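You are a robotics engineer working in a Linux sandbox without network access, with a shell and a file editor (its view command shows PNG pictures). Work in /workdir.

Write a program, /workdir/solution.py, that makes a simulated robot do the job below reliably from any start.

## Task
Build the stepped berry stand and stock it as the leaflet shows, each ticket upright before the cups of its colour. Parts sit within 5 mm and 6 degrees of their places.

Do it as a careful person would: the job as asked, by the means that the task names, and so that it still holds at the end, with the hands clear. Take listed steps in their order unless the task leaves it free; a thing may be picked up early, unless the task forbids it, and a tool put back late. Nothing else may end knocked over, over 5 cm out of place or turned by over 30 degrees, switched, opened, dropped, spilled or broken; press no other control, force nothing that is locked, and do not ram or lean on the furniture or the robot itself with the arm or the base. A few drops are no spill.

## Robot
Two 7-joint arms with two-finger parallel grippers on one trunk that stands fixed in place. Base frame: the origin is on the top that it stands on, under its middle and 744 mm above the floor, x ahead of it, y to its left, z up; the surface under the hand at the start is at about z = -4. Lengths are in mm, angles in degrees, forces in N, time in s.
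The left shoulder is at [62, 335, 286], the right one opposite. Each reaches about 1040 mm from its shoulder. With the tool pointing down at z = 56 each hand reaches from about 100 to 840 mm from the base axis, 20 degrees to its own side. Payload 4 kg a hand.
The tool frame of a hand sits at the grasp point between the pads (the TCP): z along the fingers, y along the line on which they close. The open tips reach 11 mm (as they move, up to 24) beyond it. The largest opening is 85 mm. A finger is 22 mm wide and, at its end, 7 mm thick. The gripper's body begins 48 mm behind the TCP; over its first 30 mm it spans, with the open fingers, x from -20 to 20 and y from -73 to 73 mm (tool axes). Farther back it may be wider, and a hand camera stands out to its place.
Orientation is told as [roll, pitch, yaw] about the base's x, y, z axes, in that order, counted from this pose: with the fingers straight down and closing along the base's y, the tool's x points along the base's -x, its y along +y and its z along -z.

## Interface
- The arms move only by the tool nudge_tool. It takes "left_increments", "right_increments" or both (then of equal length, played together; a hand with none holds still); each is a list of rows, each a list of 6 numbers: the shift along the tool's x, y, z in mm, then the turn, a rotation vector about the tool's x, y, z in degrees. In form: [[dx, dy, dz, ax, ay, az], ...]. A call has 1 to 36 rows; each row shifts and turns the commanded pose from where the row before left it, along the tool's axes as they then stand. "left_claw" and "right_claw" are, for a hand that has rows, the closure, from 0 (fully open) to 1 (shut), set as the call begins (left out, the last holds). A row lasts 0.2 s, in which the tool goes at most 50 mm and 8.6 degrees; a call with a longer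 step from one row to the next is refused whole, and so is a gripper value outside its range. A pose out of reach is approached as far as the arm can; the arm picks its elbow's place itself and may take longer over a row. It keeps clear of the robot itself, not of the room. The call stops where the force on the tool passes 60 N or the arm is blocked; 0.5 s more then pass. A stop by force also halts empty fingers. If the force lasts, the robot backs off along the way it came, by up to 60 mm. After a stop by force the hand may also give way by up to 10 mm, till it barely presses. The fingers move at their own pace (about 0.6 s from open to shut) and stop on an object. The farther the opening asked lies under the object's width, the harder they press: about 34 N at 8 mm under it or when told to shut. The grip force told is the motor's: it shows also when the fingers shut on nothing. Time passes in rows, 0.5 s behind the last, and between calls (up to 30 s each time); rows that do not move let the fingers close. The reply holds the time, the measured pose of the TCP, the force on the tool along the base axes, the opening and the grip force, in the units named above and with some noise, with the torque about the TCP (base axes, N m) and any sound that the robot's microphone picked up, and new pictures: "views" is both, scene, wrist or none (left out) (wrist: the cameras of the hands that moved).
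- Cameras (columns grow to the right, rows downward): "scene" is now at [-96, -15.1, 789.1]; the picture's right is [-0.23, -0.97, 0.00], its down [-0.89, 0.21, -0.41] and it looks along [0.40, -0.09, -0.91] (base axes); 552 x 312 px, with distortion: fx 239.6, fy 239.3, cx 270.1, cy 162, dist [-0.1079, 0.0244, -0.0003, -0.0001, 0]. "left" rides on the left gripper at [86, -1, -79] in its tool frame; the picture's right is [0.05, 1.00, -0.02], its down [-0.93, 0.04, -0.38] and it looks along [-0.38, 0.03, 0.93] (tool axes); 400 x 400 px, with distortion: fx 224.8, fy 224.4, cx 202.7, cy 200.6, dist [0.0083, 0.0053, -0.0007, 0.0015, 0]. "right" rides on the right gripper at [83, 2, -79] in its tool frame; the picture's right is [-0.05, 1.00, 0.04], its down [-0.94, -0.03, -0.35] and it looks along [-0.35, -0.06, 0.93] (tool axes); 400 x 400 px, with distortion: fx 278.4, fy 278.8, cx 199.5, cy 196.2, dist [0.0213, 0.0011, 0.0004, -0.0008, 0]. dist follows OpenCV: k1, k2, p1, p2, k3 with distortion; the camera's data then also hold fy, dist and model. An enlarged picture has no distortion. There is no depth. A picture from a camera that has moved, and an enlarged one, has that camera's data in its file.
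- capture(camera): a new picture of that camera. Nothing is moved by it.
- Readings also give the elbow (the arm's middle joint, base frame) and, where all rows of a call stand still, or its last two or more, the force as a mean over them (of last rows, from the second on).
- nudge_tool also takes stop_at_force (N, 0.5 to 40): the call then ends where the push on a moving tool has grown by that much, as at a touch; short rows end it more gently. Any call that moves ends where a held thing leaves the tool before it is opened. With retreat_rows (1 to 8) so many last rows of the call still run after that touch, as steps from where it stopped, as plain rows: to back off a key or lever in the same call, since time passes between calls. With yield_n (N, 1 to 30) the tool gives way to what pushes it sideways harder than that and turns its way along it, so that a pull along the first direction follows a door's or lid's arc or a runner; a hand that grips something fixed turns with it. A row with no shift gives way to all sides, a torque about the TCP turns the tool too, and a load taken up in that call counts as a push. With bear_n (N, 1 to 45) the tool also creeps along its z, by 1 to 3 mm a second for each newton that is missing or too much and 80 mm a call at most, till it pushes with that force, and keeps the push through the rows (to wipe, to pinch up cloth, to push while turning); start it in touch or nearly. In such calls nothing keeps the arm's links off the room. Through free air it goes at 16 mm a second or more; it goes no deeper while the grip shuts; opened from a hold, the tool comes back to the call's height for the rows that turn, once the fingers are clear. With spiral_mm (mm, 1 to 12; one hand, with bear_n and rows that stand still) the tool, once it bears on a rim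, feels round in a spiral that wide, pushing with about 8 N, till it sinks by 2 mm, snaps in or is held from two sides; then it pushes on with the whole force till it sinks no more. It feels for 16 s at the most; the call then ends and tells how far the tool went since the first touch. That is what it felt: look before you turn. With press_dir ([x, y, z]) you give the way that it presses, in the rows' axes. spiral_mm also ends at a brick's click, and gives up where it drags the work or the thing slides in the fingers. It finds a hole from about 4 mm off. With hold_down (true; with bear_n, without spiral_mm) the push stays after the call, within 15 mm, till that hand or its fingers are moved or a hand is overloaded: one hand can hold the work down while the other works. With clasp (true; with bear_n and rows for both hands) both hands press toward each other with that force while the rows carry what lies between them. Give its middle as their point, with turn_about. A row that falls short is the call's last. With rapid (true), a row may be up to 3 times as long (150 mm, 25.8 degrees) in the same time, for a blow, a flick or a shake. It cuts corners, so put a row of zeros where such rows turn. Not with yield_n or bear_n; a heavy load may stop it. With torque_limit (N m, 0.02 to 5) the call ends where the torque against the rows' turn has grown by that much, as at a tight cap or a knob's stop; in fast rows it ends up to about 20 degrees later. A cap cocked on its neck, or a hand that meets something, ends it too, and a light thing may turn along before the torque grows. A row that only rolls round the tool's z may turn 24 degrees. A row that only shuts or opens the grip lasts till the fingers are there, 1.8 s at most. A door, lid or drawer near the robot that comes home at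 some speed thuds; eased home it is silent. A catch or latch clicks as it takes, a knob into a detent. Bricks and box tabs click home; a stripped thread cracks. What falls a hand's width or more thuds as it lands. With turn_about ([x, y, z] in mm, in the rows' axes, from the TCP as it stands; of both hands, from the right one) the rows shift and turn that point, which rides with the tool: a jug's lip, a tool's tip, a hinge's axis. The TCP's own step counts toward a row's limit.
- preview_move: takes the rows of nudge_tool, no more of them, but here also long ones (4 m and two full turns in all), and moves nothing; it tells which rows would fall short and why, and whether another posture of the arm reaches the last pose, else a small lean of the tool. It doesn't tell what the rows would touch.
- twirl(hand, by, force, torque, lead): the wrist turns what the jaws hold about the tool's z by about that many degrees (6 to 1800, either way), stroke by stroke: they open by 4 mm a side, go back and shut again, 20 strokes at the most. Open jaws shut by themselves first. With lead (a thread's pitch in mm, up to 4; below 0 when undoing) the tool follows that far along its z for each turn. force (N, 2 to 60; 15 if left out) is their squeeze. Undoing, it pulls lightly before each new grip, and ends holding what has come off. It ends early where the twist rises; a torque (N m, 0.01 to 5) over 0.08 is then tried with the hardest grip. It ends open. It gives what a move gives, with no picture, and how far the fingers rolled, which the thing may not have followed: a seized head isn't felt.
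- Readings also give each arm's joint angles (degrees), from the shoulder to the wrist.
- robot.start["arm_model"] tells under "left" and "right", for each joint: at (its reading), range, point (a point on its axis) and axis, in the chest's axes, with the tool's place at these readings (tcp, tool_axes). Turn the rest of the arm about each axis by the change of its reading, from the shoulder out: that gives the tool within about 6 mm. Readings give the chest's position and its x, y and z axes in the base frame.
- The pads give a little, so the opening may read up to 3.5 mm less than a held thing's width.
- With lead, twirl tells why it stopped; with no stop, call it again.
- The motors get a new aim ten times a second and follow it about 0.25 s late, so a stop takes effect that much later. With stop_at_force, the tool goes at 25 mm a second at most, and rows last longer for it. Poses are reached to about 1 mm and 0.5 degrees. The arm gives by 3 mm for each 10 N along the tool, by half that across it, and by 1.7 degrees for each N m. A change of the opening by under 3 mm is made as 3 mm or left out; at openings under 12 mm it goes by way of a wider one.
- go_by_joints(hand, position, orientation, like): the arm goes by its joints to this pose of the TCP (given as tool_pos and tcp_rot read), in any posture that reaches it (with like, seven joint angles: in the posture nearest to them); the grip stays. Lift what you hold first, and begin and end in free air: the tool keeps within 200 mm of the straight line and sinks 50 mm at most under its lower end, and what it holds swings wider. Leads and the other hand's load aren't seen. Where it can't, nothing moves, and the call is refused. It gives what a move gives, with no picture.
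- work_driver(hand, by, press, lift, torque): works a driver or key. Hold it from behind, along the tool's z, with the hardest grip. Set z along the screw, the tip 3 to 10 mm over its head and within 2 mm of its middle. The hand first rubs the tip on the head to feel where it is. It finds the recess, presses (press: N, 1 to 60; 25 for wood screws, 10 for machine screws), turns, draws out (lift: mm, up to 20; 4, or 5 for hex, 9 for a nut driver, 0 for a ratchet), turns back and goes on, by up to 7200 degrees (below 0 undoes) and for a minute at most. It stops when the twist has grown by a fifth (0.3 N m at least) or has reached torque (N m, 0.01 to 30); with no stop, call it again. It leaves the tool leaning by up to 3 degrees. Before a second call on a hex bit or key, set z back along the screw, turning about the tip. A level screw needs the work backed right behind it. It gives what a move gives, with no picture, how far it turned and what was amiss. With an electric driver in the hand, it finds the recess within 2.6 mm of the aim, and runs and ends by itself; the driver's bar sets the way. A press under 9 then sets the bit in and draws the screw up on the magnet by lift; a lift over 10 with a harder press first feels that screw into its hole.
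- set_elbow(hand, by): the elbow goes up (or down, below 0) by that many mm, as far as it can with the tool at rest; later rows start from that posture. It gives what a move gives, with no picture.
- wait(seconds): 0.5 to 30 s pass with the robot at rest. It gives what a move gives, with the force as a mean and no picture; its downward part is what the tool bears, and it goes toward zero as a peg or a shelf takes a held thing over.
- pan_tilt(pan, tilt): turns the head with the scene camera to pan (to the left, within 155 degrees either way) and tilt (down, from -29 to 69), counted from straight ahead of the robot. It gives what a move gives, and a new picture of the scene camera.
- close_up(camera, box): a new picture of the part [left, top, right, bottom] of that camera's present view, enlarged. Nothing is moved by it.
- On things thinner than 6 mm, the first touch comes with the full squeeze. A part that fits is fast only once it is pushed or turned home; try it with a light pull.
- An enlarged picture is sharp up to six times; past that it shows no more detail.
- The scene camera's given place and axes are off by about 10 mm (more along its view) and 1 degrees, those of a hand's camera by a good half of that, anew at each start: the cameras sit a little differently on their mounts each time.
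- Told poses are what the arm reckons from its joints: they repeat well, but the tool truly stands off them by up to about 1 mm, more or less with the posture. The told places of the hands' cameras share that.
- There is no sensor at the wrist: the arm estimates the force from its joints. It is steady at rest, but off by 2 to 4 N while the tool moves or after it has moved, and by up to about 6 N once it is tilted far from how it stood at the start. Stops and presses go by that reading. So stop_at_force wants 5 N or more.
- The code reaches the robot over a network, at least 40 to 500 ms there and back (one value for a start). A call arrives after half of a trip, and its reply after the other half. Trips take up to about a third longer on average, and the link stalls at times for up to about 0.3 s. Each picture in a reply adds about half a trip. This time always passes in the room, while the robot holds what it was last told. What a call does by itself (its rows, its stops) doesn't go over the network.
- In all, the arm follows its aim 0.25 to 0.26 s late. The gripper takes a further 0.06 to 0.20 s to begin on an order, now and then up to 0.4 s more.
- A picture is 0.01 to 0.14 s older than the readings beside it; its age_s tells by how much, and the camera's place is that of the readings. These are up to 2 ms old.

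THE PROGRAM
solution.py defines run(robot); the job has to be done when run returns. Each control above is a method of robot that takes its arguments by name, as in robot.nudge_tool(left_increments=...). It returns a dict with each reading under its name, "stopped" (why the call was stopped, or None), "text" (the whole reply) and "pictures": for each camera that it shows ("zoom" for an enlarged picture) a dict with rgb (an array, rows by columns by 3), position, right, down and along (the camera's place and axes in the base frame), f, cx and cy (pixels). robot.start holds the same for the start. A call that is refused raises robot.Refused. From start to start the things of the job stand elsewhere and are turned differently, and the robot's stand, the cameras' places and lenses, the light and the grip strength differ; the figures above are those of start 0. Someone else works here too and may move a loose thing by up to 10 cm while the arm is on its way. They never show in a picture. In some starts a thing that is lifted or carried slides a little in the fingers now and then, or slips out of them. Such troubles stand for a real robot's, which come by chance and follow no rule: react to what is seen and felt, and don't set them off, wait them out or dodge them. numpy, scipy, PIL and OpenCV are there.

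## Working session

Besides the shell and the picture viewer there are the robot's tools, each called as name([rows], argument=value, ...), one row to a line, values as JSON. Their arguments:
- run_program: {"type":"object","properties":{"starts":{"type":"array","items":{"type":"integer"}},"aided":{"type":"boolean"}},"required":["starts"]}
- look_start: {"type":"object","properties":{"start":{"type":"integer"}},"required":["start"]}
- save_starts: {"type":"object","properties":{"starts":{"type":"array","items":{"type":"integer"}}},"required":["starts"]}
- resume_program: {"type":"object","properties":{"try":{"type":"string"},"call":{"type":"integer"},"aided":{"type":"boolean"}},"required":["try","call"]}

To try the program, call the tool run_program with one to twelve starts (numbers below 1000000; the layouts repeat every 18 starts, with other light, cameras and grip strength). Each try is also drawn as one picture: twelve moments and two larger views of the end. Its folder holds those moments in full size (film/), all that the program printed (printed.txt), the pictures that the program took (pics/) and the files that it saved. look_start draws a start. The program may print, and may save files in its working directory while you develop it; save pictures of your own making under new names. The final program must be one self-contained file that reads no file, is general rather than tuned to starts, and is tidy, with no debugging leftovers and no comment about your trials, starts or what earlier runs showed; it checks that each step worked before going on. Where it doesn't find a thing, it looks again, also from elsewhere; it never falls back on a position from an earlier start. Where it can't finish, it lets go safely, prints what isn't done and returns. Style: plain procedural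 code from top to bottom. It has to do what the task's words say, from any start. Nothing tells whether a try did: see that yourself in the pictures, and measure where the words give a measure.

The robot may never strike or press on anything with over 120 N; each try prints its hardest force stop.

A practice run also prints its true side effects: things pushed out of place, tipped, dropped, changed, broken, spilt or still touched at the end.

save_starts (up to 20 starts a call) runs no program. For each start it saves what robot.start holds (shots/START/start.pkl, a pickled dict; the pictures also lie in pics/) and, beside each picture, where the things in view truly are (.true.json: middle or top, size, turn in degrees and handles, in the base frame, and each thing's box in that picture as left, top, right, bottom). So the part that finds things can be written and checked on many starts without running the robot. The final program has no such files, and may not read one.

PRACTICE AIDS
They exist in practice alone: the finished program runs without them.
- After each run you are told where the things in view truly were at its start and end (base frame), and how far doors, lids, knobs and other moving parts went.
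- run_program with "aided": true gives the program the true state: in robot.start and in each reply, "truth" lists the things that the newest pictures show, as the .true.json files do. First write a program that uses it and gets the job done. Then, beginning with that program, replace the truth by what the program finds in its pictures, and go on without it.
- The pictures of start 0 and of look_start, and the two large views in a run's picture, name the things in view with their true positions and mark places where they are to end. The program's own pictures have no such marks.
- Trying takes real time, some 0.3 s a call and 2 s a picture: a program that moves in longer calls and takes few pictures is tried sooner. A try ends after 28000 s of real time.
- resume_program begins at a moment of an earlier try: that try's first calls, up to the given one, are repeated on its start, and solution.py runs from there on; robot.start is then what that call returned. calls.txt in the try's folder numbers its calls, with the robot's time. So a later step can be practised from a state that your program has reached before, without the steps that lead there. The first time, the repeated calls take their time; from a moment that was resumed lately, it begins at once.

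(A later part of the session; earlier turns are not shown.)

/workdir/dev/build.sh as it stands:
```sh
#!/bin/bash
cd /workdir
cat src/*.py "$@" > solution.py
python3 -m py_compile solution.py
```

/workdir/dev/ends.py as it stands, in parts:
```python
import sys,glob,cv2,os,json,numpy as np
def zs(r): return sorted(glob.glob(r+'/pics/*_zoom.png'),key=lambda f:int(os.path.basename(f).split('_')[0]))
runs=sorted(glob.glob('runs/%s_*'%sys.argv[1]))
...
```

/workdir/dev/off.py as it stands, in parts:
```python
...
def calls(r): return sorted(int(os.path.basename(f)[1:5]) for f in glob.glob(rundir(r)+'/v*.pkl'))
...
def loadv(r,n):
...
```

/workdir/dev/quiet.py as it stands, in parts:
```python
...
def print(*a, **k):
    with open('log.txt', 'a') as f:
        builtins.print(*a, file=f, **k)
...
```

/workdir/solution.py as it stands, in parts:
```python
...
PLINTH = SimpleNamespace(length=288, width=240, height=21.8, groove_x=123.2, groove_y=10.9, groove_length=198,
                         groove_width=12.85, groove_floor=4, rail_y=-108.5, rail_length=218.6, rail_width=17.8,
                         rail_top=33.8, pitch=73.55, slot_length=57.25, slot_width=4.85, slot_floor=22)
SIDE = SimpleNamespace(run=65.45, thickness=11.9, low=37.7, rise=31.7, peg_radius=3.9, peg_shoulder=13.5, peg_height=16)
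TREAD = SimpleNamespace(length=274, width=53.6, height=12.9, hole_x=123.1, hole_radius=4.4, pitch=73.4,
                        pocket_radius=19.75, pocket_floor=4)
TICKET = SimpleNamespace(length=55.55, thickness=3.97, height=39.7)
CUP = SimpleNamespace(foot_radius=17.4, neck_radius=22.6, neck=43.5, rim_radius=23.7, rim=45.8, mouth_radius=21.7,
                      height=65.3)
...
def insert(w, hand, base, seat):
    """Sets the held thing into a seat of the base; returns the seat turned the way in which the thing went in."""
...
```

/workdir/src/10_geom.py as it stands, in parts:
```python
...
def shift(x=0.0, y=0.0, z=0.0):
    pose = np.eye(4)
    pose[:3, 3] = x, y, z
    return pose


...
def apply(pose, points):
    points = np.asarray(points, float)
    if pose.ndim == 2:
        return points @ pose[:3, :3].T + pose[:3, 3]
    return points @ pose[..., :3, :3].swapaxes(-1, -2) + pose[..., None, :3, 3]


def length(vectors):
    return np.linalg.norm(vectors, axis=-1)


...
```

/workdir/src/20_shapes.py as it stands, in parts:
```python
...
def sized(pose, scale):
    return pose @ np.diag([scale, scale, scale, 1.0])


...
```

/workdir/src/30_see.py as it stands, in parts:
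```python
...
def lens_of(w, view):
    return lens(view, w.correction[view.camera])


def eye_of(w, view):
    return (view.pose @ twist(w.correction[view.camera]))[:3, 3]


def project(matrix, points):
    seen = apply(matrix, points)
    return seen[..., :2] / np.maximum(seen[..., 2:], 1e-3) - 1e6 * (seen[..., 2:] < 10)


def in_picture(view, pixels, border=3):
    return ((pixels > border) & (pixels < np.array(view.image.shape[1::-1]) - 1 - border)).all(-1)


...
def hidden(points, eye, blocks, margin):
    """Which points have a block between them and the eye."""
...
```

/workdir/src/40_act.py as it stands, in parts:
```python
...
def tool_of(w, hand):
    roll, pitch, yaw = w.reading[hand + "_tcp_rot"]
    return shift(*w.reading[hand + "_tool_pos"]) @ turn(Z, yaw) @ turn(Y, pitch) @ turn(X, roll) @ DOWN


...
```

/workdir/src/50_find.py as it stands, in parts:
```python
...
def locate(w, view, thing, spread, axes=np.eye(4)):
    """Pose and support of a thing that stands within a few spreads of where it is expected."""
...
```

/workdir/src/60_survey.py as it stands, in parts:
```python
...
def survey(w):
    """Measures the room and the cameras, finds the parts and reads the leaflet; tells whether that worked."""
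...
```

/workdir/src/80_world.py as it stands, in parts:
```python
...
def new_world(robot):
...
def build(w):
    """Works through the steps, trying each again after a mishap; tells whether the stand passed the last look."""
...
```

View /workdir/pics/a.png

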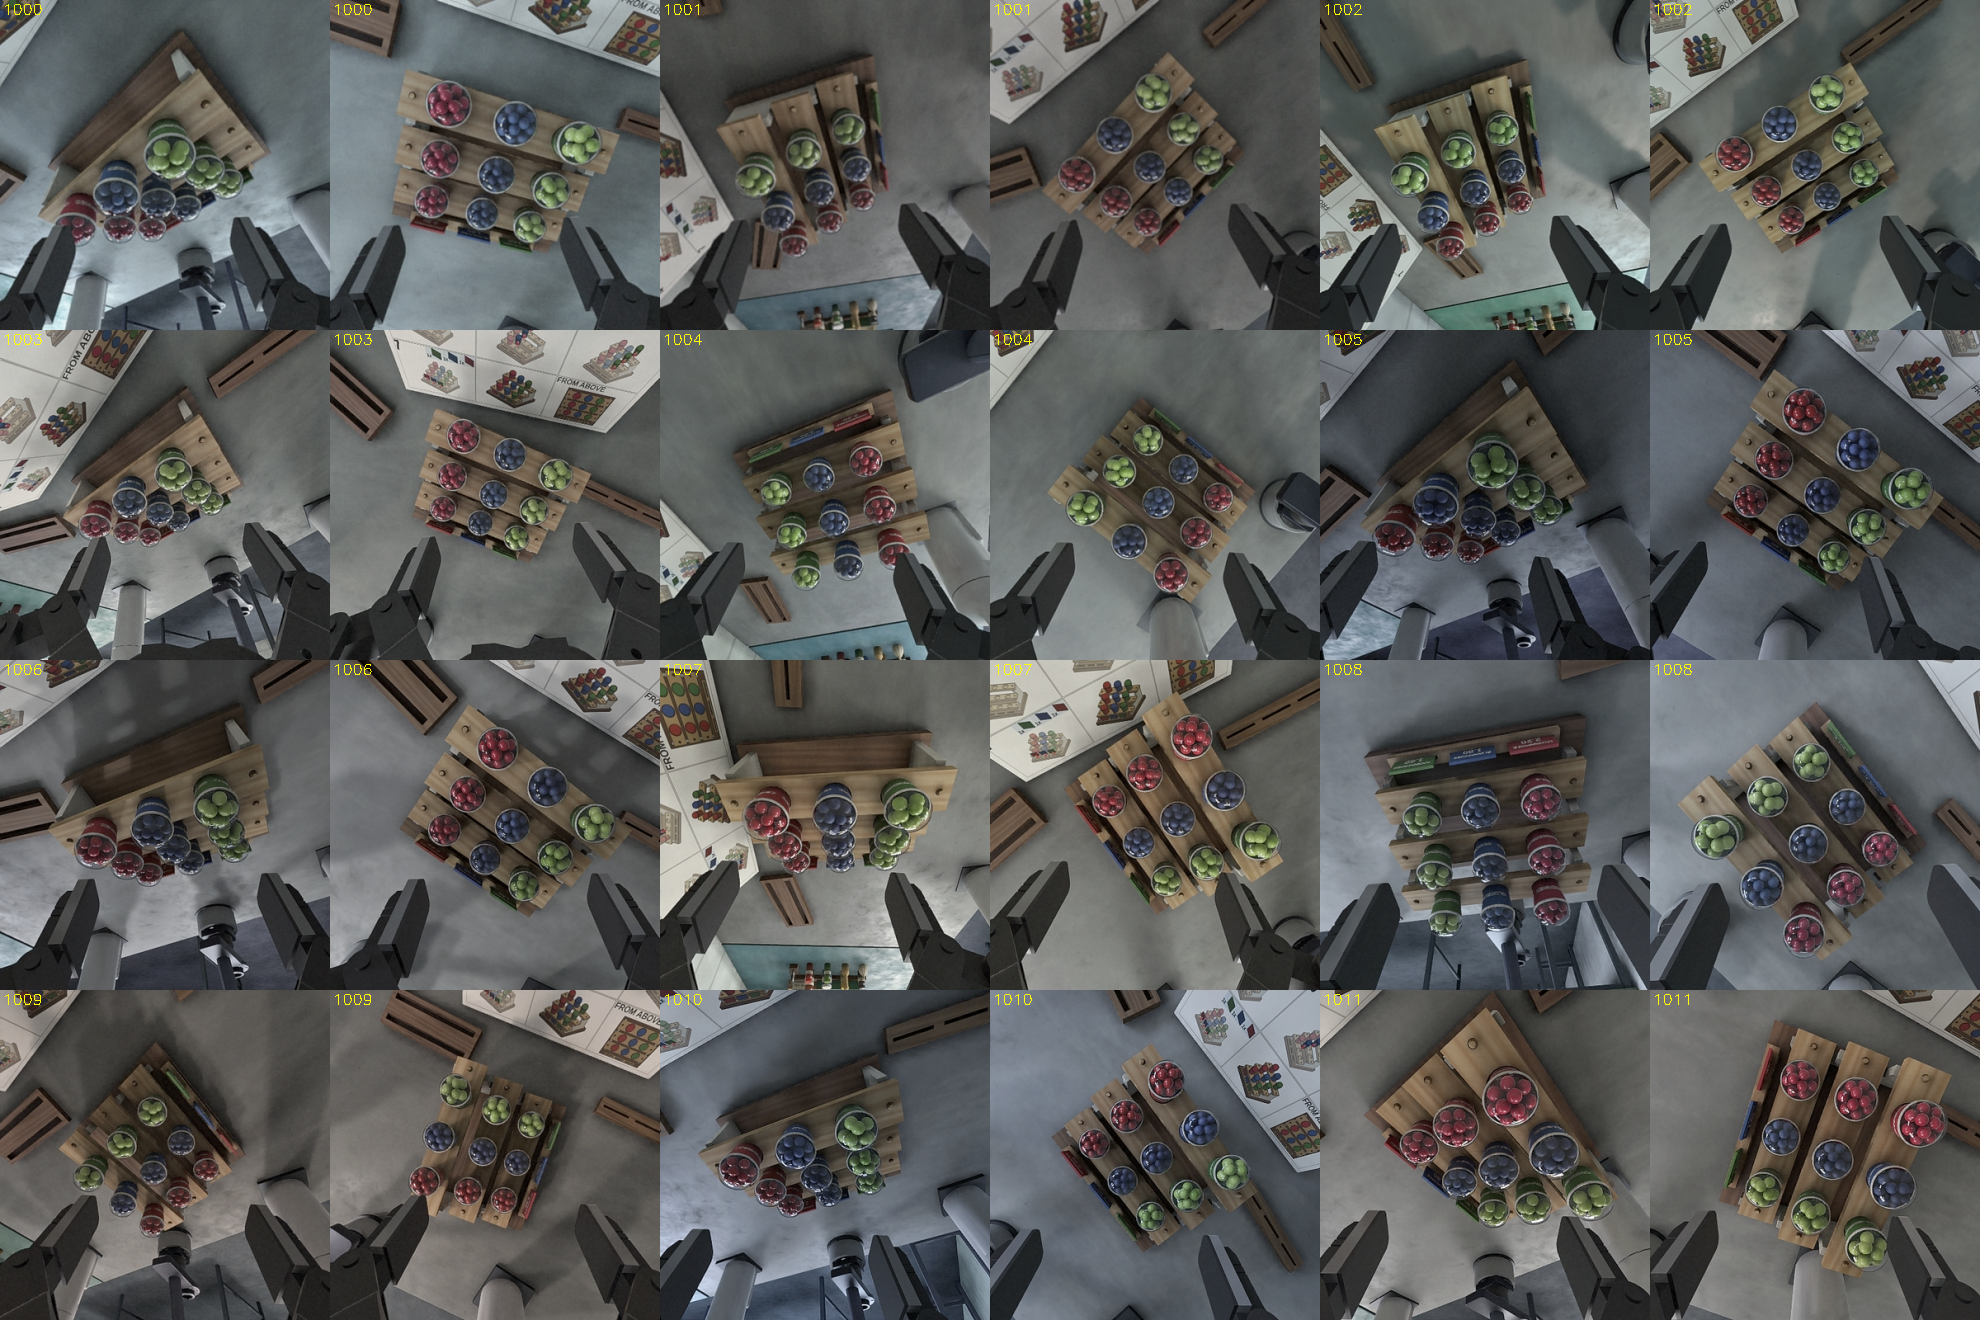

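```bash
cd /workdir; cat > /tmp/m.py <<'E'
import sys; sys.path.insert(0,'/workdir')
import numpy as np
from solution import PLINTH as P, SIDE as S, TREAD as T, CUP, TICKET
# plinth; 2 sides; 3 treads; 3 red cups; red ticket; 3 blue cups; blue ticket; 2 green cups   (x y z yaw)
D={1000:"374 -105 16 -78;412 -228 64 12;359 22 64 12;453 -88 114 102;319 -117 48 -78;386 -102 81 -78;371 -28 112;436 -13 145;303 -42 79;247 -53 42 -78;453 -88 145;387 -102 112;320 -116 79;265 -129 42 102;402 -177 112;468 -163 145",
1001:"374 52 16 -93;379 -68 60 -3;392 171 60 -3;450 48 107 -93;386 51 76 -93;322 55 46 87;391 123 106;326 127 75;454 119 137;272 129 40 87;321 56 75;385 53 106;449 48 137;269 59 40 -93;317 -15 75;445 -24 137",
1002:"335 50 10 -105;315 -72 56 -15;377 166 56 -15;345 47 72 75;282 64 41 -104;409 31 104 -104;363 118 103;301 135 71;427 102 134;249 148 35 75;409 32 134;283 64 71;344 48 103;231 79 35 -104;327 -24 103;264 -7 71",
1003:"400 -39 11 -88;414 -159 55 2;407 81 55 2;410 -38 71 -88;474 -37 102 92;347 -41 40 -88;345 32 70;409 33 101;471 34 132;293 29 35 92;409 -39 101;348 -40 70;475 -35 132;296 -43 35 92;476 -107 132;349 -112 70",
1004:"228 125 17 -5;350 126 62 85;107 146 62 86;234 200 109 -5;228 136 78 175;223 72 47 175;157 142 108;162 206 139;150 78 77;147 25 41 -5;228 136 108;234 199 139;223 71 77;218 19 41 175;306 194 139;300 130 108",
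1005:"346 -192 13 -89;360 -326 62 1;356 -58 62 1;358 -192 80 -89;287 -193 46 -89;429 -190 115 91;285 -113 79;427 -112 148;358 -111 113;228 -114 40 -90;430 -190 148;359 -193 113;286 -193 79;227 -194 40 -89;431 -272 148;288 -272 79",
1006:"370 -91 14 -98;397 26 58 -8;364 -210 58 -8;444 -101 104 -98;380 -92 74 -98;318 -83 43 -98;454 -31 134;327 -13 72;391 -22 103;277 -5 37 -98;382 -92 103;444 -101 134;316 -84 72;267 -77 38 -98;307 -154 72;371 -162 103",
1007:"403 43 15 174;271 45 64 -96;534 19 64 -96;395 -37 115 -6;403 33 81 174;409 102 47 174;488 94 80;474 -45 148;482 26 114;494 151 41 -5;408 102 80;396 -36 148;402 32 114;415 159 41 -6;324 40 114;316 -31 148",
1008:"284 -54 13 79;296 72 60 169;249 -176 60 169;207 -39 109 -101;273 -52 77 -101;338 -65 44 -101;192 -113 140;324 -139 75;258 -126 108;380 -148 38 -100;206 -40 140;272 -53 108;338 -65 75;393 -75 38 -101;352 10 75;221 34 140",
1009:"324 -140 7 13;436 -105 51 103;208 -155 51 103;309 -69 96 -168;322 -130 66 -168;335 -191 36 13;267 -206 65;255 -145 95;242 -84 125;279 -257 31 -167;309 -69 125;336 -190 65;322 -131 95;346 -241 31 13;404 -175 65;389 -115 95",
1010:"351 -73 7 -94;371 50 54 -4;352 -198 54 -4;428 -79 102 85;362 -73 70 -94;295 -69 38 -94;368 1 101;302 6 69;435 -4 133;246 10 32 86;429 -80 133;360 -74 101;296 -68 69;241 -64 33 86;291 -143 69;357 -147 101",
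1011:"305 -252 14 178;172 -259 63 -92;437 -269 63 -92;302 -334 115 -2;305 -264 81 178;308 -193 46 178;385 -267 113;380 -338 147;387 -196 79;388 -140 40 178;309 -193 79;303 -335 147;306 -264 113;311 -136 40 178;228 -261 113;229 -191 79"}
rows=[(P.groove_y+(i-1)*S.run,P.groove_floor+S.low+i*S.rise) for i in range(3)]
z0=P.rail_top/2
cup=lambda c:[(c*T.pitch,y,z+T.pocket_floor+CUP.height/2-z0) for y,z in rows]
tk=lambda c:[(c*P.pitch,P.rail_y,P.slot_floor+TICKET.height/2-z0)]
seats=2*[[(i*P.groove_x,P.groove_y,P.groove_floor+(S.low+2*S.rise+S.peg_height)/2-z0) for i in(-1,1)]]+3*[[(0,y,z+T.height/2-z0) for y,z in rows]]+3*[cup(-1)]+[tk(-1)]+3*[cup(0)]+[tk(0)]+2*[cup(1)]
for k,s in D.items():
    v=[list(map(float,x.split())) for x in s.split(';')]; a=np.radians(v[0][3]); R=np.array([[np.cos(a),np.sin(a),0],[-np.sin(a),np.cos(a),0],[0,0,1]])
    loc=[R@(np.array(x[:3])-v[0][:3]) for x in v[1:]]; sc=np.linalg.norm(loc[0]-loc[1])/2/P.groove_x
    e=[np.linalg.norm(np.array(st)*sc-l,axis=1).min() for l,st in zip(loc,seats)]
    ang=[abs((x[3]-v[0][3]-90+180)%360-180) if i<2 else abs((x[3]-v[0][3]+90)%180-90) for i,x in enumerate(v[1:]) if len(x)>3]
    print(k,'scale %.3f worst %.1f mm, %d deg'%(sc,max(e),max(ang)))
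E
python3 /tmp/m.py; cat runs/064_start1000/pics/1032_zoom.json | head -c 600; echo; sed -n 100,200p runs/064_start1011/calls.txt | awk '{printf "%s:%s ",$1,substr($4,1,2)}'
```

```text
1000 scale 1.037 worst 2.1 mm, 0 deg
1001 scale 0.971 worst 2.8 mm, 0 deg
1002 scale 0.998 worst 1.9 mm, 1 deg
1003 scale 0.974 worst 1.8 mm, 0 deg
1004 scale 0.990 worst 2.1 mm, 1 deg
1005 scale 1.088 worst 2.2 mm, 1 deg
1006 scale 0.967 worst 2.3 mm, 0 deg
1007 scale 1.073 worst 3.6 mm, 1 deg
1008 scale 1.024 worst 1.8 mm, 1 deg
1009 scale 0.947 worst 2.3 mm, 1 deg
1010 scale 1.009 worst 2.0 mm, 1 deg
1011 scale 1.076 worst 2.7 mm, 0 deg

100:nu 101:nu 102:cl 103:nu 104:nu 105:nu 106:cl 107:go 108:wa 109:go 110:wa 111:cl 112:nu 113:cl 114:nu 115:nu 116:nu 117:go 118:wa 119:nu 120:go 121:wa 122:nu 123:cl 124:go 125:wa 126:go 127:wa 128:cl 129:go 130:wa 131:go 132:wa 133:cl 134:go 135:wa 136:go 137:wa 138:cl 139:go 140:wa 141:go 142:wa 143:cl 144:nu 145:cl 146:nu 147:nu 148:nu 149:go 150:wa 151:nu 152:go 153:wa 154:nu 155:cl 156:go 157:wa 158:go 159:wa 160:cl 161:go 162:wa 163:go 164:wa 165:cl 166:go 167:wa 168:go 169:wa 170:cl 171:go 172:wa 173:go 174:wa 175:cl 176:nu 177:cl 178:nu 179:nu 180:nu 181:go 182:wa 183:nu 184:go 185:wa 186:nu 187:go 188:wa 189:cl 190:go 191:wa 192:cl 193:go 194:wa 195:cl 196:nu 197:go 198:wa 199:nu 200:cl cat: runs/064_start1000/pics/1032_zoom.json: No such file or directory
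```

```bash
cd /workdir; ls runs/064_start1011/pics/*.png | sed 's/.*\///' | sort -n | head -70 | tr '\n' ' ' | sed 's/_zoom.png//g'; echo; grep close_up runs/064_start1011/calls.txt | head -70 | awk '{printf "%s ",$1}'; echo;  sed -n 60,100p runs/064_start1011/calls.txt | awk '{printf "%s:%s ",$1,substr($4,1,2)}'; echo; sed -n 200,420p runs/064_start1011/calls.txt | grep -v wait| awk '{if ($4=="close_up") printf " C%s ",$1; else printf "%s",substr($4,1,1)}'
```

```text
000_left.png 000_right.png 000_scene.png 009_scene.png 010 011 012 013 014 015 016 017 018 031 035 039 043 046 050 054 069 073 077 080 084 088 091 098 099 103 105 107 110 113 118 119 122 126 131 137 139 150 156 161 167 173 175 186 191 197 202 208 210 223 226 229 235 238 241 245 250 252 254 257 260 264 265 267 272 276 
8 9 10 11 12 13 14 15 16 26 29 32 35 38 41 44 55 58 61 64 67 70 73 78 79 82 84 86 88 91 95 96 98 102 106 111 113 123 128 133 138 143 145 155 160 165 170 175 177 189 192 195 200 203 206 209 214 216 218 220 223 227 228 230 234 238 243 245 247 255 
60:wa 61:cl 62:go 63:wa 64:cl 65:go 66:wa 67:cl 68:go 69:wa 70:cl 71:go 72:wa 73:cl 74:go 75:wa 76:go 77:wa 78:cl 79:cl 80:go 81:wa 82:cl 83:nu 84:cl 85:nu 86:cl 87:nu 88:cl 89:nu 90:nu 91:cl 92:go 93:go 94:wa 95:cl 96:cl 97:nu 98:cl 99:nu 100:nu 
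 C200 g C203 g C206 g C209 gg C214 n C216 n C218 n C220 nn C223 gg C227  C228 n C230 nnn C234 nnn C238 gg C243 n C245 n C247 nnngnn C255 g C258 g C261 g C264 gg C269 n C271 n C273 n C275 nn C278 g C281  C282 n C284 nnn C288 nnn C292 gg C297 n C299 nnngnn C307 g C310 g C313 g C316 g C319 n C321 nnngnn C329 g C332 g C335 g C338 g C341 n C343 n C345 nnngnng C355 g C358 g C361 ngn C366 g C369 g C372 g C375 gg C380 n C382 n C384 n C386 nn C389 g C392  C393 n C395 nnn C399 nnn C403 g C406 n C408 n C410 n C412 nn C415 g C418  C419 n
```

```bash
cd /workdir; cat > dev/pc.py <<'E'
import sys,glob,cv2,os,numpy as np
def zs(r): return sorted(glob.glob(r+'/pics/*_zoom.png'),key=lambda f:int(os.path.basename(f).split('_')[0]))
def table(r): return dict(zip([int(l.split()[0]) for l in open(r+'/calls.txt') if 'close_up' in l],zs(r)))
if __name__=='__main__':
    ims=[]
    for a in sys.argv[1:]:
        if '_' in a: r='runs/'+a; t=table(r); continue
        im=cv2.imread(t[int(a)]); im=cv2.resize(im,(300,300),interpolation=cv2.INTER_AREA); im=(255*(im/255)**0.75).astype(np.uint8)
        cv2.putText(im,r[-4:]+':'+a,(2,14),0,.5,(0,255,255)); ims.append(im)
    while len(ims)%6: ims.append(ims[0]*0)
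    cv2.imwrite('pics/a.png',np.vstack([np.hstack(ims[i:i+6]) for i in range(0,len(ims),6)]))
E
python3 dev/pc.py 064_start1011 111 113 128 133 143 145 175 177 192 195 243 245 247 258 297 299 319 321
```

```text
(no output)
```

View /workdir/pics/a.png

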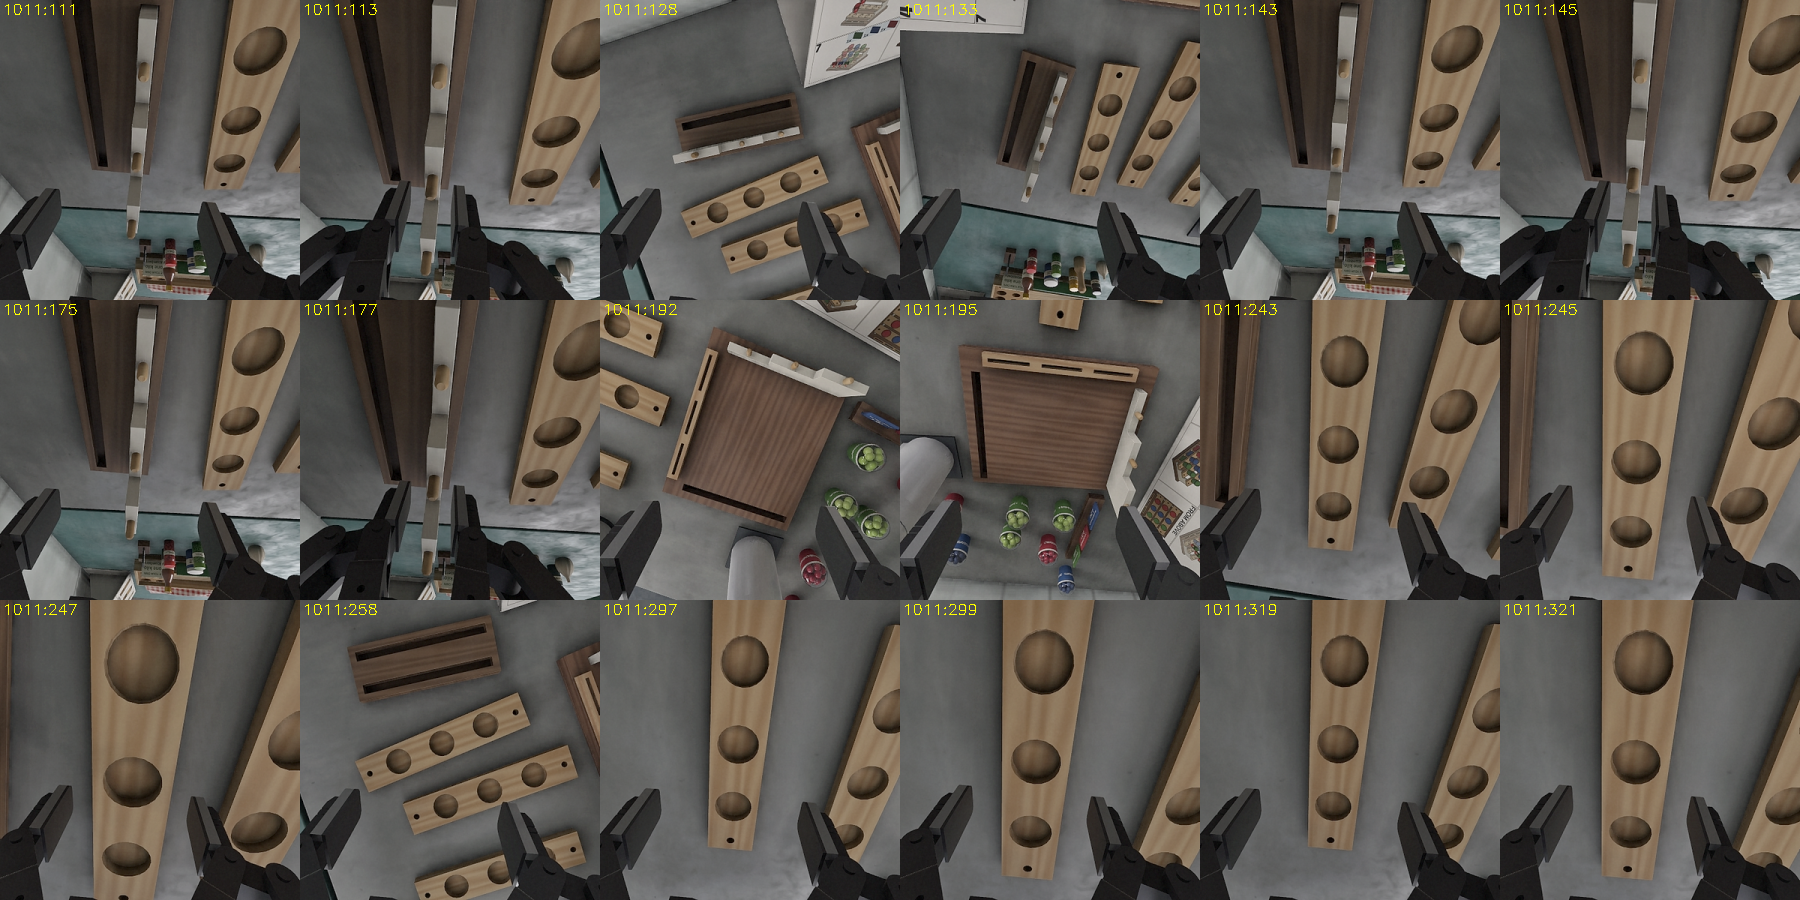

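```bash
cd /workdir; cat > dev/x_first.py <<'E'
_open_steps = open_steps
def run(robot):
    w = new_world(robot); survey(w)
    global open_steps
    open_steps = lambda w: [s for s in _open_steps(w) if s[0] in ('side', 'tread')]
    builtins.print(build(w))
E
dev/build.sh dev/quiet.py dev/x_first.py; for s in 1000 1001 1002 1007; do echo; echo $s; tail -190 runs/064_start$s/calls.txt | grep -v wait| awk '{if ($4=="close_up") printf " C%s ",$1; else printf "%s",substr($4,1,1)}'; done
```

```text
1000
n C848 nnn C852 gg C857 nnnnnnnnnnnnn C871 n C873 nnnnnnnnnnnnnnnnnnn C893 n C895 n C897 gg C901  C902 n C904 nnn C908 nnn C912 g C915 n C917 n C919 n C921 nn C924 gg C928  C929 n C931 nnn C935 nnn C939 gg C943 n C945 n C947 n C949 nn C952 gg C956  C957 n C959 nnn C963 nnn C967 gg C971 n C973 n C975 n C977 nn C980 nnngn C987 g C990 g C993 g C996 g C999 n C1001 n C1003 n C1005 nn C1008 gg C1012  C1013 n C1015 nnn C1019 nnn C1023 g C1026 g C1029 g C1032 ngn
1001
 C874 nnnnnnnnnnnnn C888 n C890 nnnnnnnnnnnnnnnnnnnnnnnn C915 n C917 nn C920 gg C924  C925 n C927 nnn C931 nnn C935 g C938 n C940 n C942 n C944 nn C947 gg C951  C952 n C954 nnn C958 nnn C962 gg C967 n C969 n C971 n C973 nn C976 gg C980  C981 n C983 nnn C987 nnn C991 gg C996 n C998 n C1000 n C1002 nn C1005 nngnn C1012 g C1015 g C1018 g C1021 g C1024 n C1026 n C1028 n C1030 nn C1033 gg C1037  C1038 n C1040 nnn C1044 nnn C1048 gg C1053 g C1056 g C1059 gnn
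1002
nn C790 nnn C794 g C797 nnnnn C803 n C805 nnnnnnnnnnnnnnnnnn C824 n C826 n C828 g C831  C832 n C834 nnn C838 nnn C842 gg C847 n C849 n C851 n C853 nn C856 gg C860  C861 n C863 nnn C867 nnn C871 gg C875 n C877 n C879 n C881 nn C884 nnngn C891 g C894 g C897 g C900 gg C905 n C907 n C909 n C911 nn C914 gg C918  C919 n C921 nnn C925 nnn C929 gg C933 n C935 n C937 n C939 nn C942 gg C946  C947 n C949 nnn C953 nn C956 nnn C960 nnn C964 g C967 g C970 g C973 gnn
1007
nnnnnnnnnnnnnnnnnnnnnn C844 n C846 nnnnnnnnnnnnnnnnn C864 n C866 n C868 g C871  C872 n C874 nnn C878 nnn C882 gg C886 n C888 n C890 n C892 nn C895 gg C899  C900 n C902 nnn C906 nnn C910 gg C915 n C917 n C919 n C921 nn C924 gg C928  C929 n C931 nnn C935 nnn C939 gg C943 n C945 n C947 n C949 nn C952 nnngn C959 g C962 g C965 g C968 gg C973 n C975 n C977 n C979 nn C982 gg C986  C987 n C989 nnn C993 nnn C997 gg C1001 g C1004 g C1007 gnn
```

run_program(starts=[1011], aided=true)

```text
start 1011: the program ran to its end; ended at 921 s after 475 calls; force stops 0; side effects: none; picture: runs/065_start1011/film.png
truly, at the start (base frame, mm): grooved plinth middle [305.0, -252.0, 14.0], turned 178.0 degrees; stepped side middle [532.0, 79.0, 63.0], turned 77.0 degrees; stepped side middle [585.0, 67.0, 63.0], turned 77.0 degrees; cup tread middle [174.0, 109.0, 2.0], turned 84.0 degrees; cup tread middle [314.0, 65.0, 2.0], turned -95.0 degrees; cup tread middle [421.0, 105.0, 2.0], turned -92.0 degrees; cranberry cup middle [-36.0, -459.0, 31.0], turned 92.0 degrees; cranberry cup middle [312.0, -590.0, 31.0], turned -139.0 degrees; cranberry ticket middle [399.0, -539.0, 21.0], turned -98.0 degrees; blueberry cup middle [372.0, -735.0, 31.0], turned 28.0 degrees; blueberry cup middle [84.0,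 -595.0, 31.0], turned -106.0 degrees; blueberry cup middle [531.0, -567.0, 31.0], turned -6.0 degrees; blueberry ticket middle [410.0, -461.0, 21.0], turned 82.0 degrees; gooseberry cup middle [220.0, -526.0, 31.0], turned 14.0 degrees; gooseberry cup middle [341.0, -461.0, 31.0], turned 49.0 degrees; gooseberry cup middle [238.0, -452.0, 31.0], turned -3.0 degrees
truly, at the end (base frame, mm): grooved plinth middle [305.0, -252.0, 14.0], turned 178.0 degrees; stepped side middle [172.0, -259.0, 63.0], turned -92.0 degrees; stepped side middle [437.0, -269.0, 63.0], turned -92.0 degrees; cup tread middle [302.0, -335.0, 115.0], turned -2.0 degrees; cup tread middle [305.0, -264.0, 81.0], turned 178.0 degrees; cup tread middle [308.0, -193.0, 46.0], turned 178.0 degrees; cranberry cup middle [-36.0, -459.0, 31.0], turned 92.0 degrees; cranberry cup middle [88.0, -450.0, 31.0], turned -148.0 degrees; cranberry cup middle [312.0, -590.0, 31.0], turned -139.0 degrees; cranberry ticket middle [399.0, -539.0, 21.0], turned -98.0 degrees; blueberry cup middle [372.0, -735.0, 31.0], turned 28.0 degrees; blueberry cup middle [84.0, -595.0, 31.0], turned -106.0 degrees; blueberry cup middle [531.0, -567.0, 31.0], turned -6.0 degrees; blueberry ticket middle [410.0, -461.0, 21.0], turned 82.0 degrees; gooseberry cup middle [220.0, -526.0, 31.0], turned 14.0 degrees; gooseberry cup middle [341.0, -461.0, 31.0], turned 49.0 degrees
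True
```

```bash
cd /workdir; cp dev/final_v1.py solution.py; grep -A3 calibrated runs/065_start1011/log.txt | sed 's/  */ /g' | cut -c1-700; grep -E "loose|Trying|EXAM|== call| cost |seat" runs/065_start1011/log.txt | sed 's/  */ /g; s/ clock.*//' | cut -c1-90; python3 dev/pc.py 064_start1000 977 980 990 064_start1001 1002 1005 1015 064_start1002 881 884 894 064_start1007 949 952 962
```

```text
calibrated {'left': array([ -0.15, 4.98, -17.01, -0.02, -0.39, -0.13, 0.09]), 'right': array([ 2.9 , 5.67, -3.35, 0.01, -0.24, -0.13, 0. ]), 'scene': array([ 6.32, 6.91, -4.08, -0.25, -0.01, -0.48, -0. ])} [0.92 1. 1. 1. 1. 1. 1. 0.97 0.99 1. 1. 1. 0.93 1. 0.94] [ 305.03 -252.22 -5.34] 177.82899803537055 309.9865235394135
 tread 0.99 tread 0.97 tread 0.96 side 0.81 side 0.82 red cup 0.9 green cup 0.88 blue cup 0.97 red cup 0.82 green cup 0.78 blue cup 0.94 red cup 0.0 green cup 0.0 blue cup 0.16 red ticket 1.0 green ticket 1.0 blue ticket 1.0 red cup 0.9 green cup 0.72 blue cup 0.83looked [ 166.41 -458.95 -5.34] []
leaflet ['red', 'blue', 'green'] [21 22] [np.float64(36.99982244318182), np.float64(37.00479403409091), np.float64(31.899857954545453)]
== call 79 clock 167.2 cpu 18
== call 79
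side right cost 2.5 lean 0 [583.57 66.69 -1.25]
 loose [ 1.01 -0.64 0.01 0.15] 0.99
 loose [ 0.25 0.06 -0.12 -0.02] 0.98
 loose [-0.09 0.01 0.02 0. ] 0.93
 seat side [ 0.02 -0.15 -0.06 -0.05 0.04 -0.05] 0.89 240
== call 122
side left cost 3.6 lean 24 [532.43 79.22 -1.33]
 loose [-0.47 0.16 -0.19 0.03] 0.96
 loose [-4.63 9.23 0. -5.99] 0.43
 side 0.05Trying again: the side is not where it was.
== call 131
 side 0.81 EXAMINE side (array([532.06, 78.92, 69.02]), 0) 0.94
side left cost 6.7 lean 24 [532.06 78.87 -1.37]
 loose [-0.13 -0.28 0.05 -0.04] 0.95
 loose [-0. 0. 0. -0.] 0.0
 side 0.12Trying again: the side is not where it was.
== call 153
 side 0.81 EXAMINE side (array([532. , 78.9 , 68.78]), 0) 0.94
side left cost 7.3 lean 24 [531.99 78.79 -1.62]
 loose [-0.13 -0.1 0.01 -0.05] 0.97
 loose [0. 0. 0. 0.] 0.0
 side 0.17Trying again: the side is not where it was.
== call 175
 seat side [ 0.26 0.19 0.13 0.33 -0.11 0.04] 0.83 557
 side 0.83 EXAMINE side (array([532.14, 78.95, 68.92]), 0) 0.94
side right cost 8.9 lean 36 [532.14 78.95 -1.47]
 loose [ 0.52 0.21 0.03 -0.04] 0.92
 loose [ 0.49 0.06 0.08 -0.01] 0.88
 loose [-0.74 0.01 0.2 0.05] 0.85
 seat side [ 0.41 -0.18 -0.08 -0.09 -0.15 -0.06] 0.88 180
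== call 249
tread left cost 0.7 lean 0 [421.5 104.26 -5.18]
 loose [0.32 0.46 0.16 0.06] 1.0
 loose [ 0. -0. 0. 0.] 0.0
 tread 0.0Trying again: the tread is not where it was.
== call 258
 EXAMINE tread (array([421.3 , 104.74, 8.88]), 0) 1.0
tread left cost 2.1 lean 0 [421.3 104.74 -5.01]
 loose [-0.27 0.18 0.04 -0.04] 0.99
 loose [ 0.03 0.26 -0.06 -0. ] 0.97
 loose [-0. 0. 0. 0.] 0.0
 tread 0.0Trying again: the tread is not where it was.
== call 282
 EXAMINE tread (array([421.32, 104.62, 8.73]), 0) 1.0
tread right cost 2.6 lean 12 [421.32 104.62 -5.15]
 loose [ 0.23 -0.34 0.23 -0.02] 0.99
 loose [-0.27 0.04 0.15 -0. ] 0.99
 loose [-0.09 -0.22 0.07 0.02] 0.99
 seat tread [-0.29 -0.13 0. 0.03 -0.14 -0.12] 0.99 175
== call 325
tread left cost 0.8 lean 0 [313.45 64.74 -5.16]
 loose [ 0.11 -0.13 0.12 0.02] 0.98
 loose [ 0. 0. 0. -0.] 0.0
 tread 0.0Trying again: the tread is not where it was.
== call 334
 EXAMINE tread (array([314. , 65.05, 9.03]), 0) 0.99
tread left cost 1.4 lean 0 [314. 65.05 -4.85]
 loose [-0.07 0.24 0.08 -0.06] 0.99
 loose [-0.09 0.07 -0.01 -0. ] 0.96
 loose [0. 0. 0. 0.] 0.0
 tread 0.0Trying again: the tread is not where it was.
== call 358
 EXAMINE tread (array([313.86, 65.14, 8.76]), 0) 0.99
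tread left cost 2.5 lean 0 [313.86 65.14 -5.13]
 loose [ 0.01 -0.18 0.13 -0.07] 1.0
 loose [ 0. 0. 0. -0.] 0.0
 tread 0.0Trying again: the tread is not where it was.
== call 380
 seat tread [ 0.28 -0.02 -0.41 -0.54 -0.02 -0.11] 0.96 627
 EXAMINE tread (array([313.67, 65.04, 8.91]), 0) 0.99
tread right cost 3.0 lean 12 [313.66 65.03 -4.97]
 loose [ 0. 0.58 0.11 -0.06] 0.99
 loose [-0.06 -0.12 -0.01 -0.02] 1.0
 loose [0.28 0.24 0.19 0.02] 1.0
 seat tread [ 0.15 0.26 -0.1 -0.04 0.13 -0. ] 0.99 175
== call 436
tread right cost 2.3 lean 12 [174.03 108.25 -5.13]
 loose [-0.11 -0.34 0.24 0.04] 0.98
 loose [ 0.1 -0.16 0.13 -0.01] 1.0
 loose [ 0.22 0.15 -0.11 0. ] 0.99
 seat tread [ 0.07 -0.15 0.23 0.02 -0.16 -0.08] 0.98 176
 seat tread [ 0.1 -0.22 -0.73 -0.25 0.02 -0.17] 0.97 594
 seat tread [-0. -0.64 -0.18 -0.32 -0.05 -0.28] 0.97 587
 seat tread [ 0.01 0.47 -0.45 0.13 -0.02 -0.14] 0.88 625
```

View /workdir/pics/a.png

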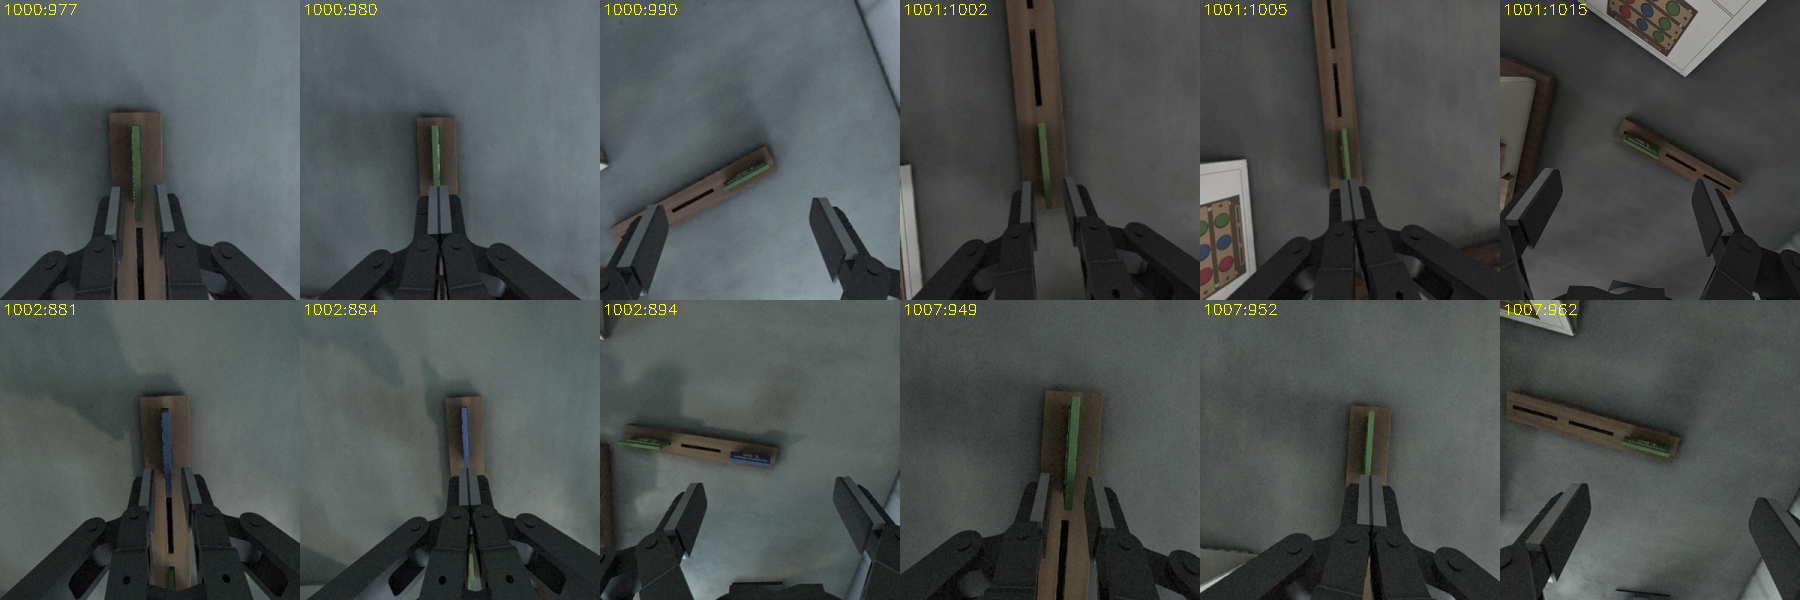

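```bash
cd /workdir; cat > /tmp/a.py <<'E'
import sys; sys.path.insert(0,'dev')
from off import *
r='065_start1011'
for n in [c for c in calls(r) if 122<c<131 or 249<c<258]:
    w,v=loadv(r,n); tool=tool_of(w,'left')
    t=min([t for t in w.things[1:] if t.pose is not None],key=lambda t:length((t.pose-tool@shift(z=80))[:2,3]))
    pts=apply(sized(t.pose,w.scale),t.edges[:,:3]); pts=pts[in_picture(v,project(lens_of(w,v),pts))]
    h=hidden(pts,eye_of(w,v),v.robot[7:8],1.5).mean()
    a=locate(w,v,t,[3,3,.3,.1,.1,2])[1]; v.robot=np.delete(v.robot,7,0)
    print(n,t.name,'hidden by own housing %.2f'%h,'support %.2f -> %.2f'%(a,locate(w,v,t,[3,3,.3,.1,.1,2])[1]))
E
python3 /tmp/a.py; for f in $(grep -l "ticket slipped out" runs/0[3-5]*/log.txt); do grep -q DROP $f && continue; echo $f; grep -B7 "ticket slipped out" $f | grep -E "cost|grip|stopped|SOUND|LOST" | sed 's/  */ /g' | cut -c1-110; done | head -50; echo; for k in ticket cup tread side; do echo $k $(for f in runs/0[3-5]*/log.txt; do grep -q DROP $f || cat $f; done | grep -c "$k slipped") $(for f in runs/0[3-5]*/log.txt; do grep -q DROP $f || cat $f; done | grep -cE "$k (left|right) cost"); done
```

```text
127 side hidden by own housing 0.00 support 0.96 -> 0.96
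129 side hidden by own housing 0.80 support 0.43 -> 0.92
254 tread hidden by own housing 0.00 support 1.00 -> 1.00
256 tread hidden by own housing 0.63 support 0.00 -> 0.98
runs/033_start15/log.txt
green ticket right cost 41.4 lean 12 [356.35 94.2 -4.04]
 grip 0.6 2.1
LOST [('cranberry ticket', [228.0, -113.0, 40.0], 1)]
runs/035_start78/log.txt
 grip 0.1 50.5
 [886] go_by_joints stopped: stopped (left hand): the held thing left the tool; the commanded pose is now the 
 [886] SOUND ['heard: thud']
TROUBLE: stopped (left hand): the held thing left the tool; the commanded pose is now the measured one.
LOST []
runs/057_start115/log.txt
blue ticket right cost 4.3 lean 12 [ 426.6 -431.99 -5.45]
 grip 0.2 63.3
 [1053] nudge_tool stopped: stopped in row 10 (right hand): the held thing left the tool; the commanded pose i
LOST []

ticket 3 78
cup 2 793
tread 3 62
side 0 48
```

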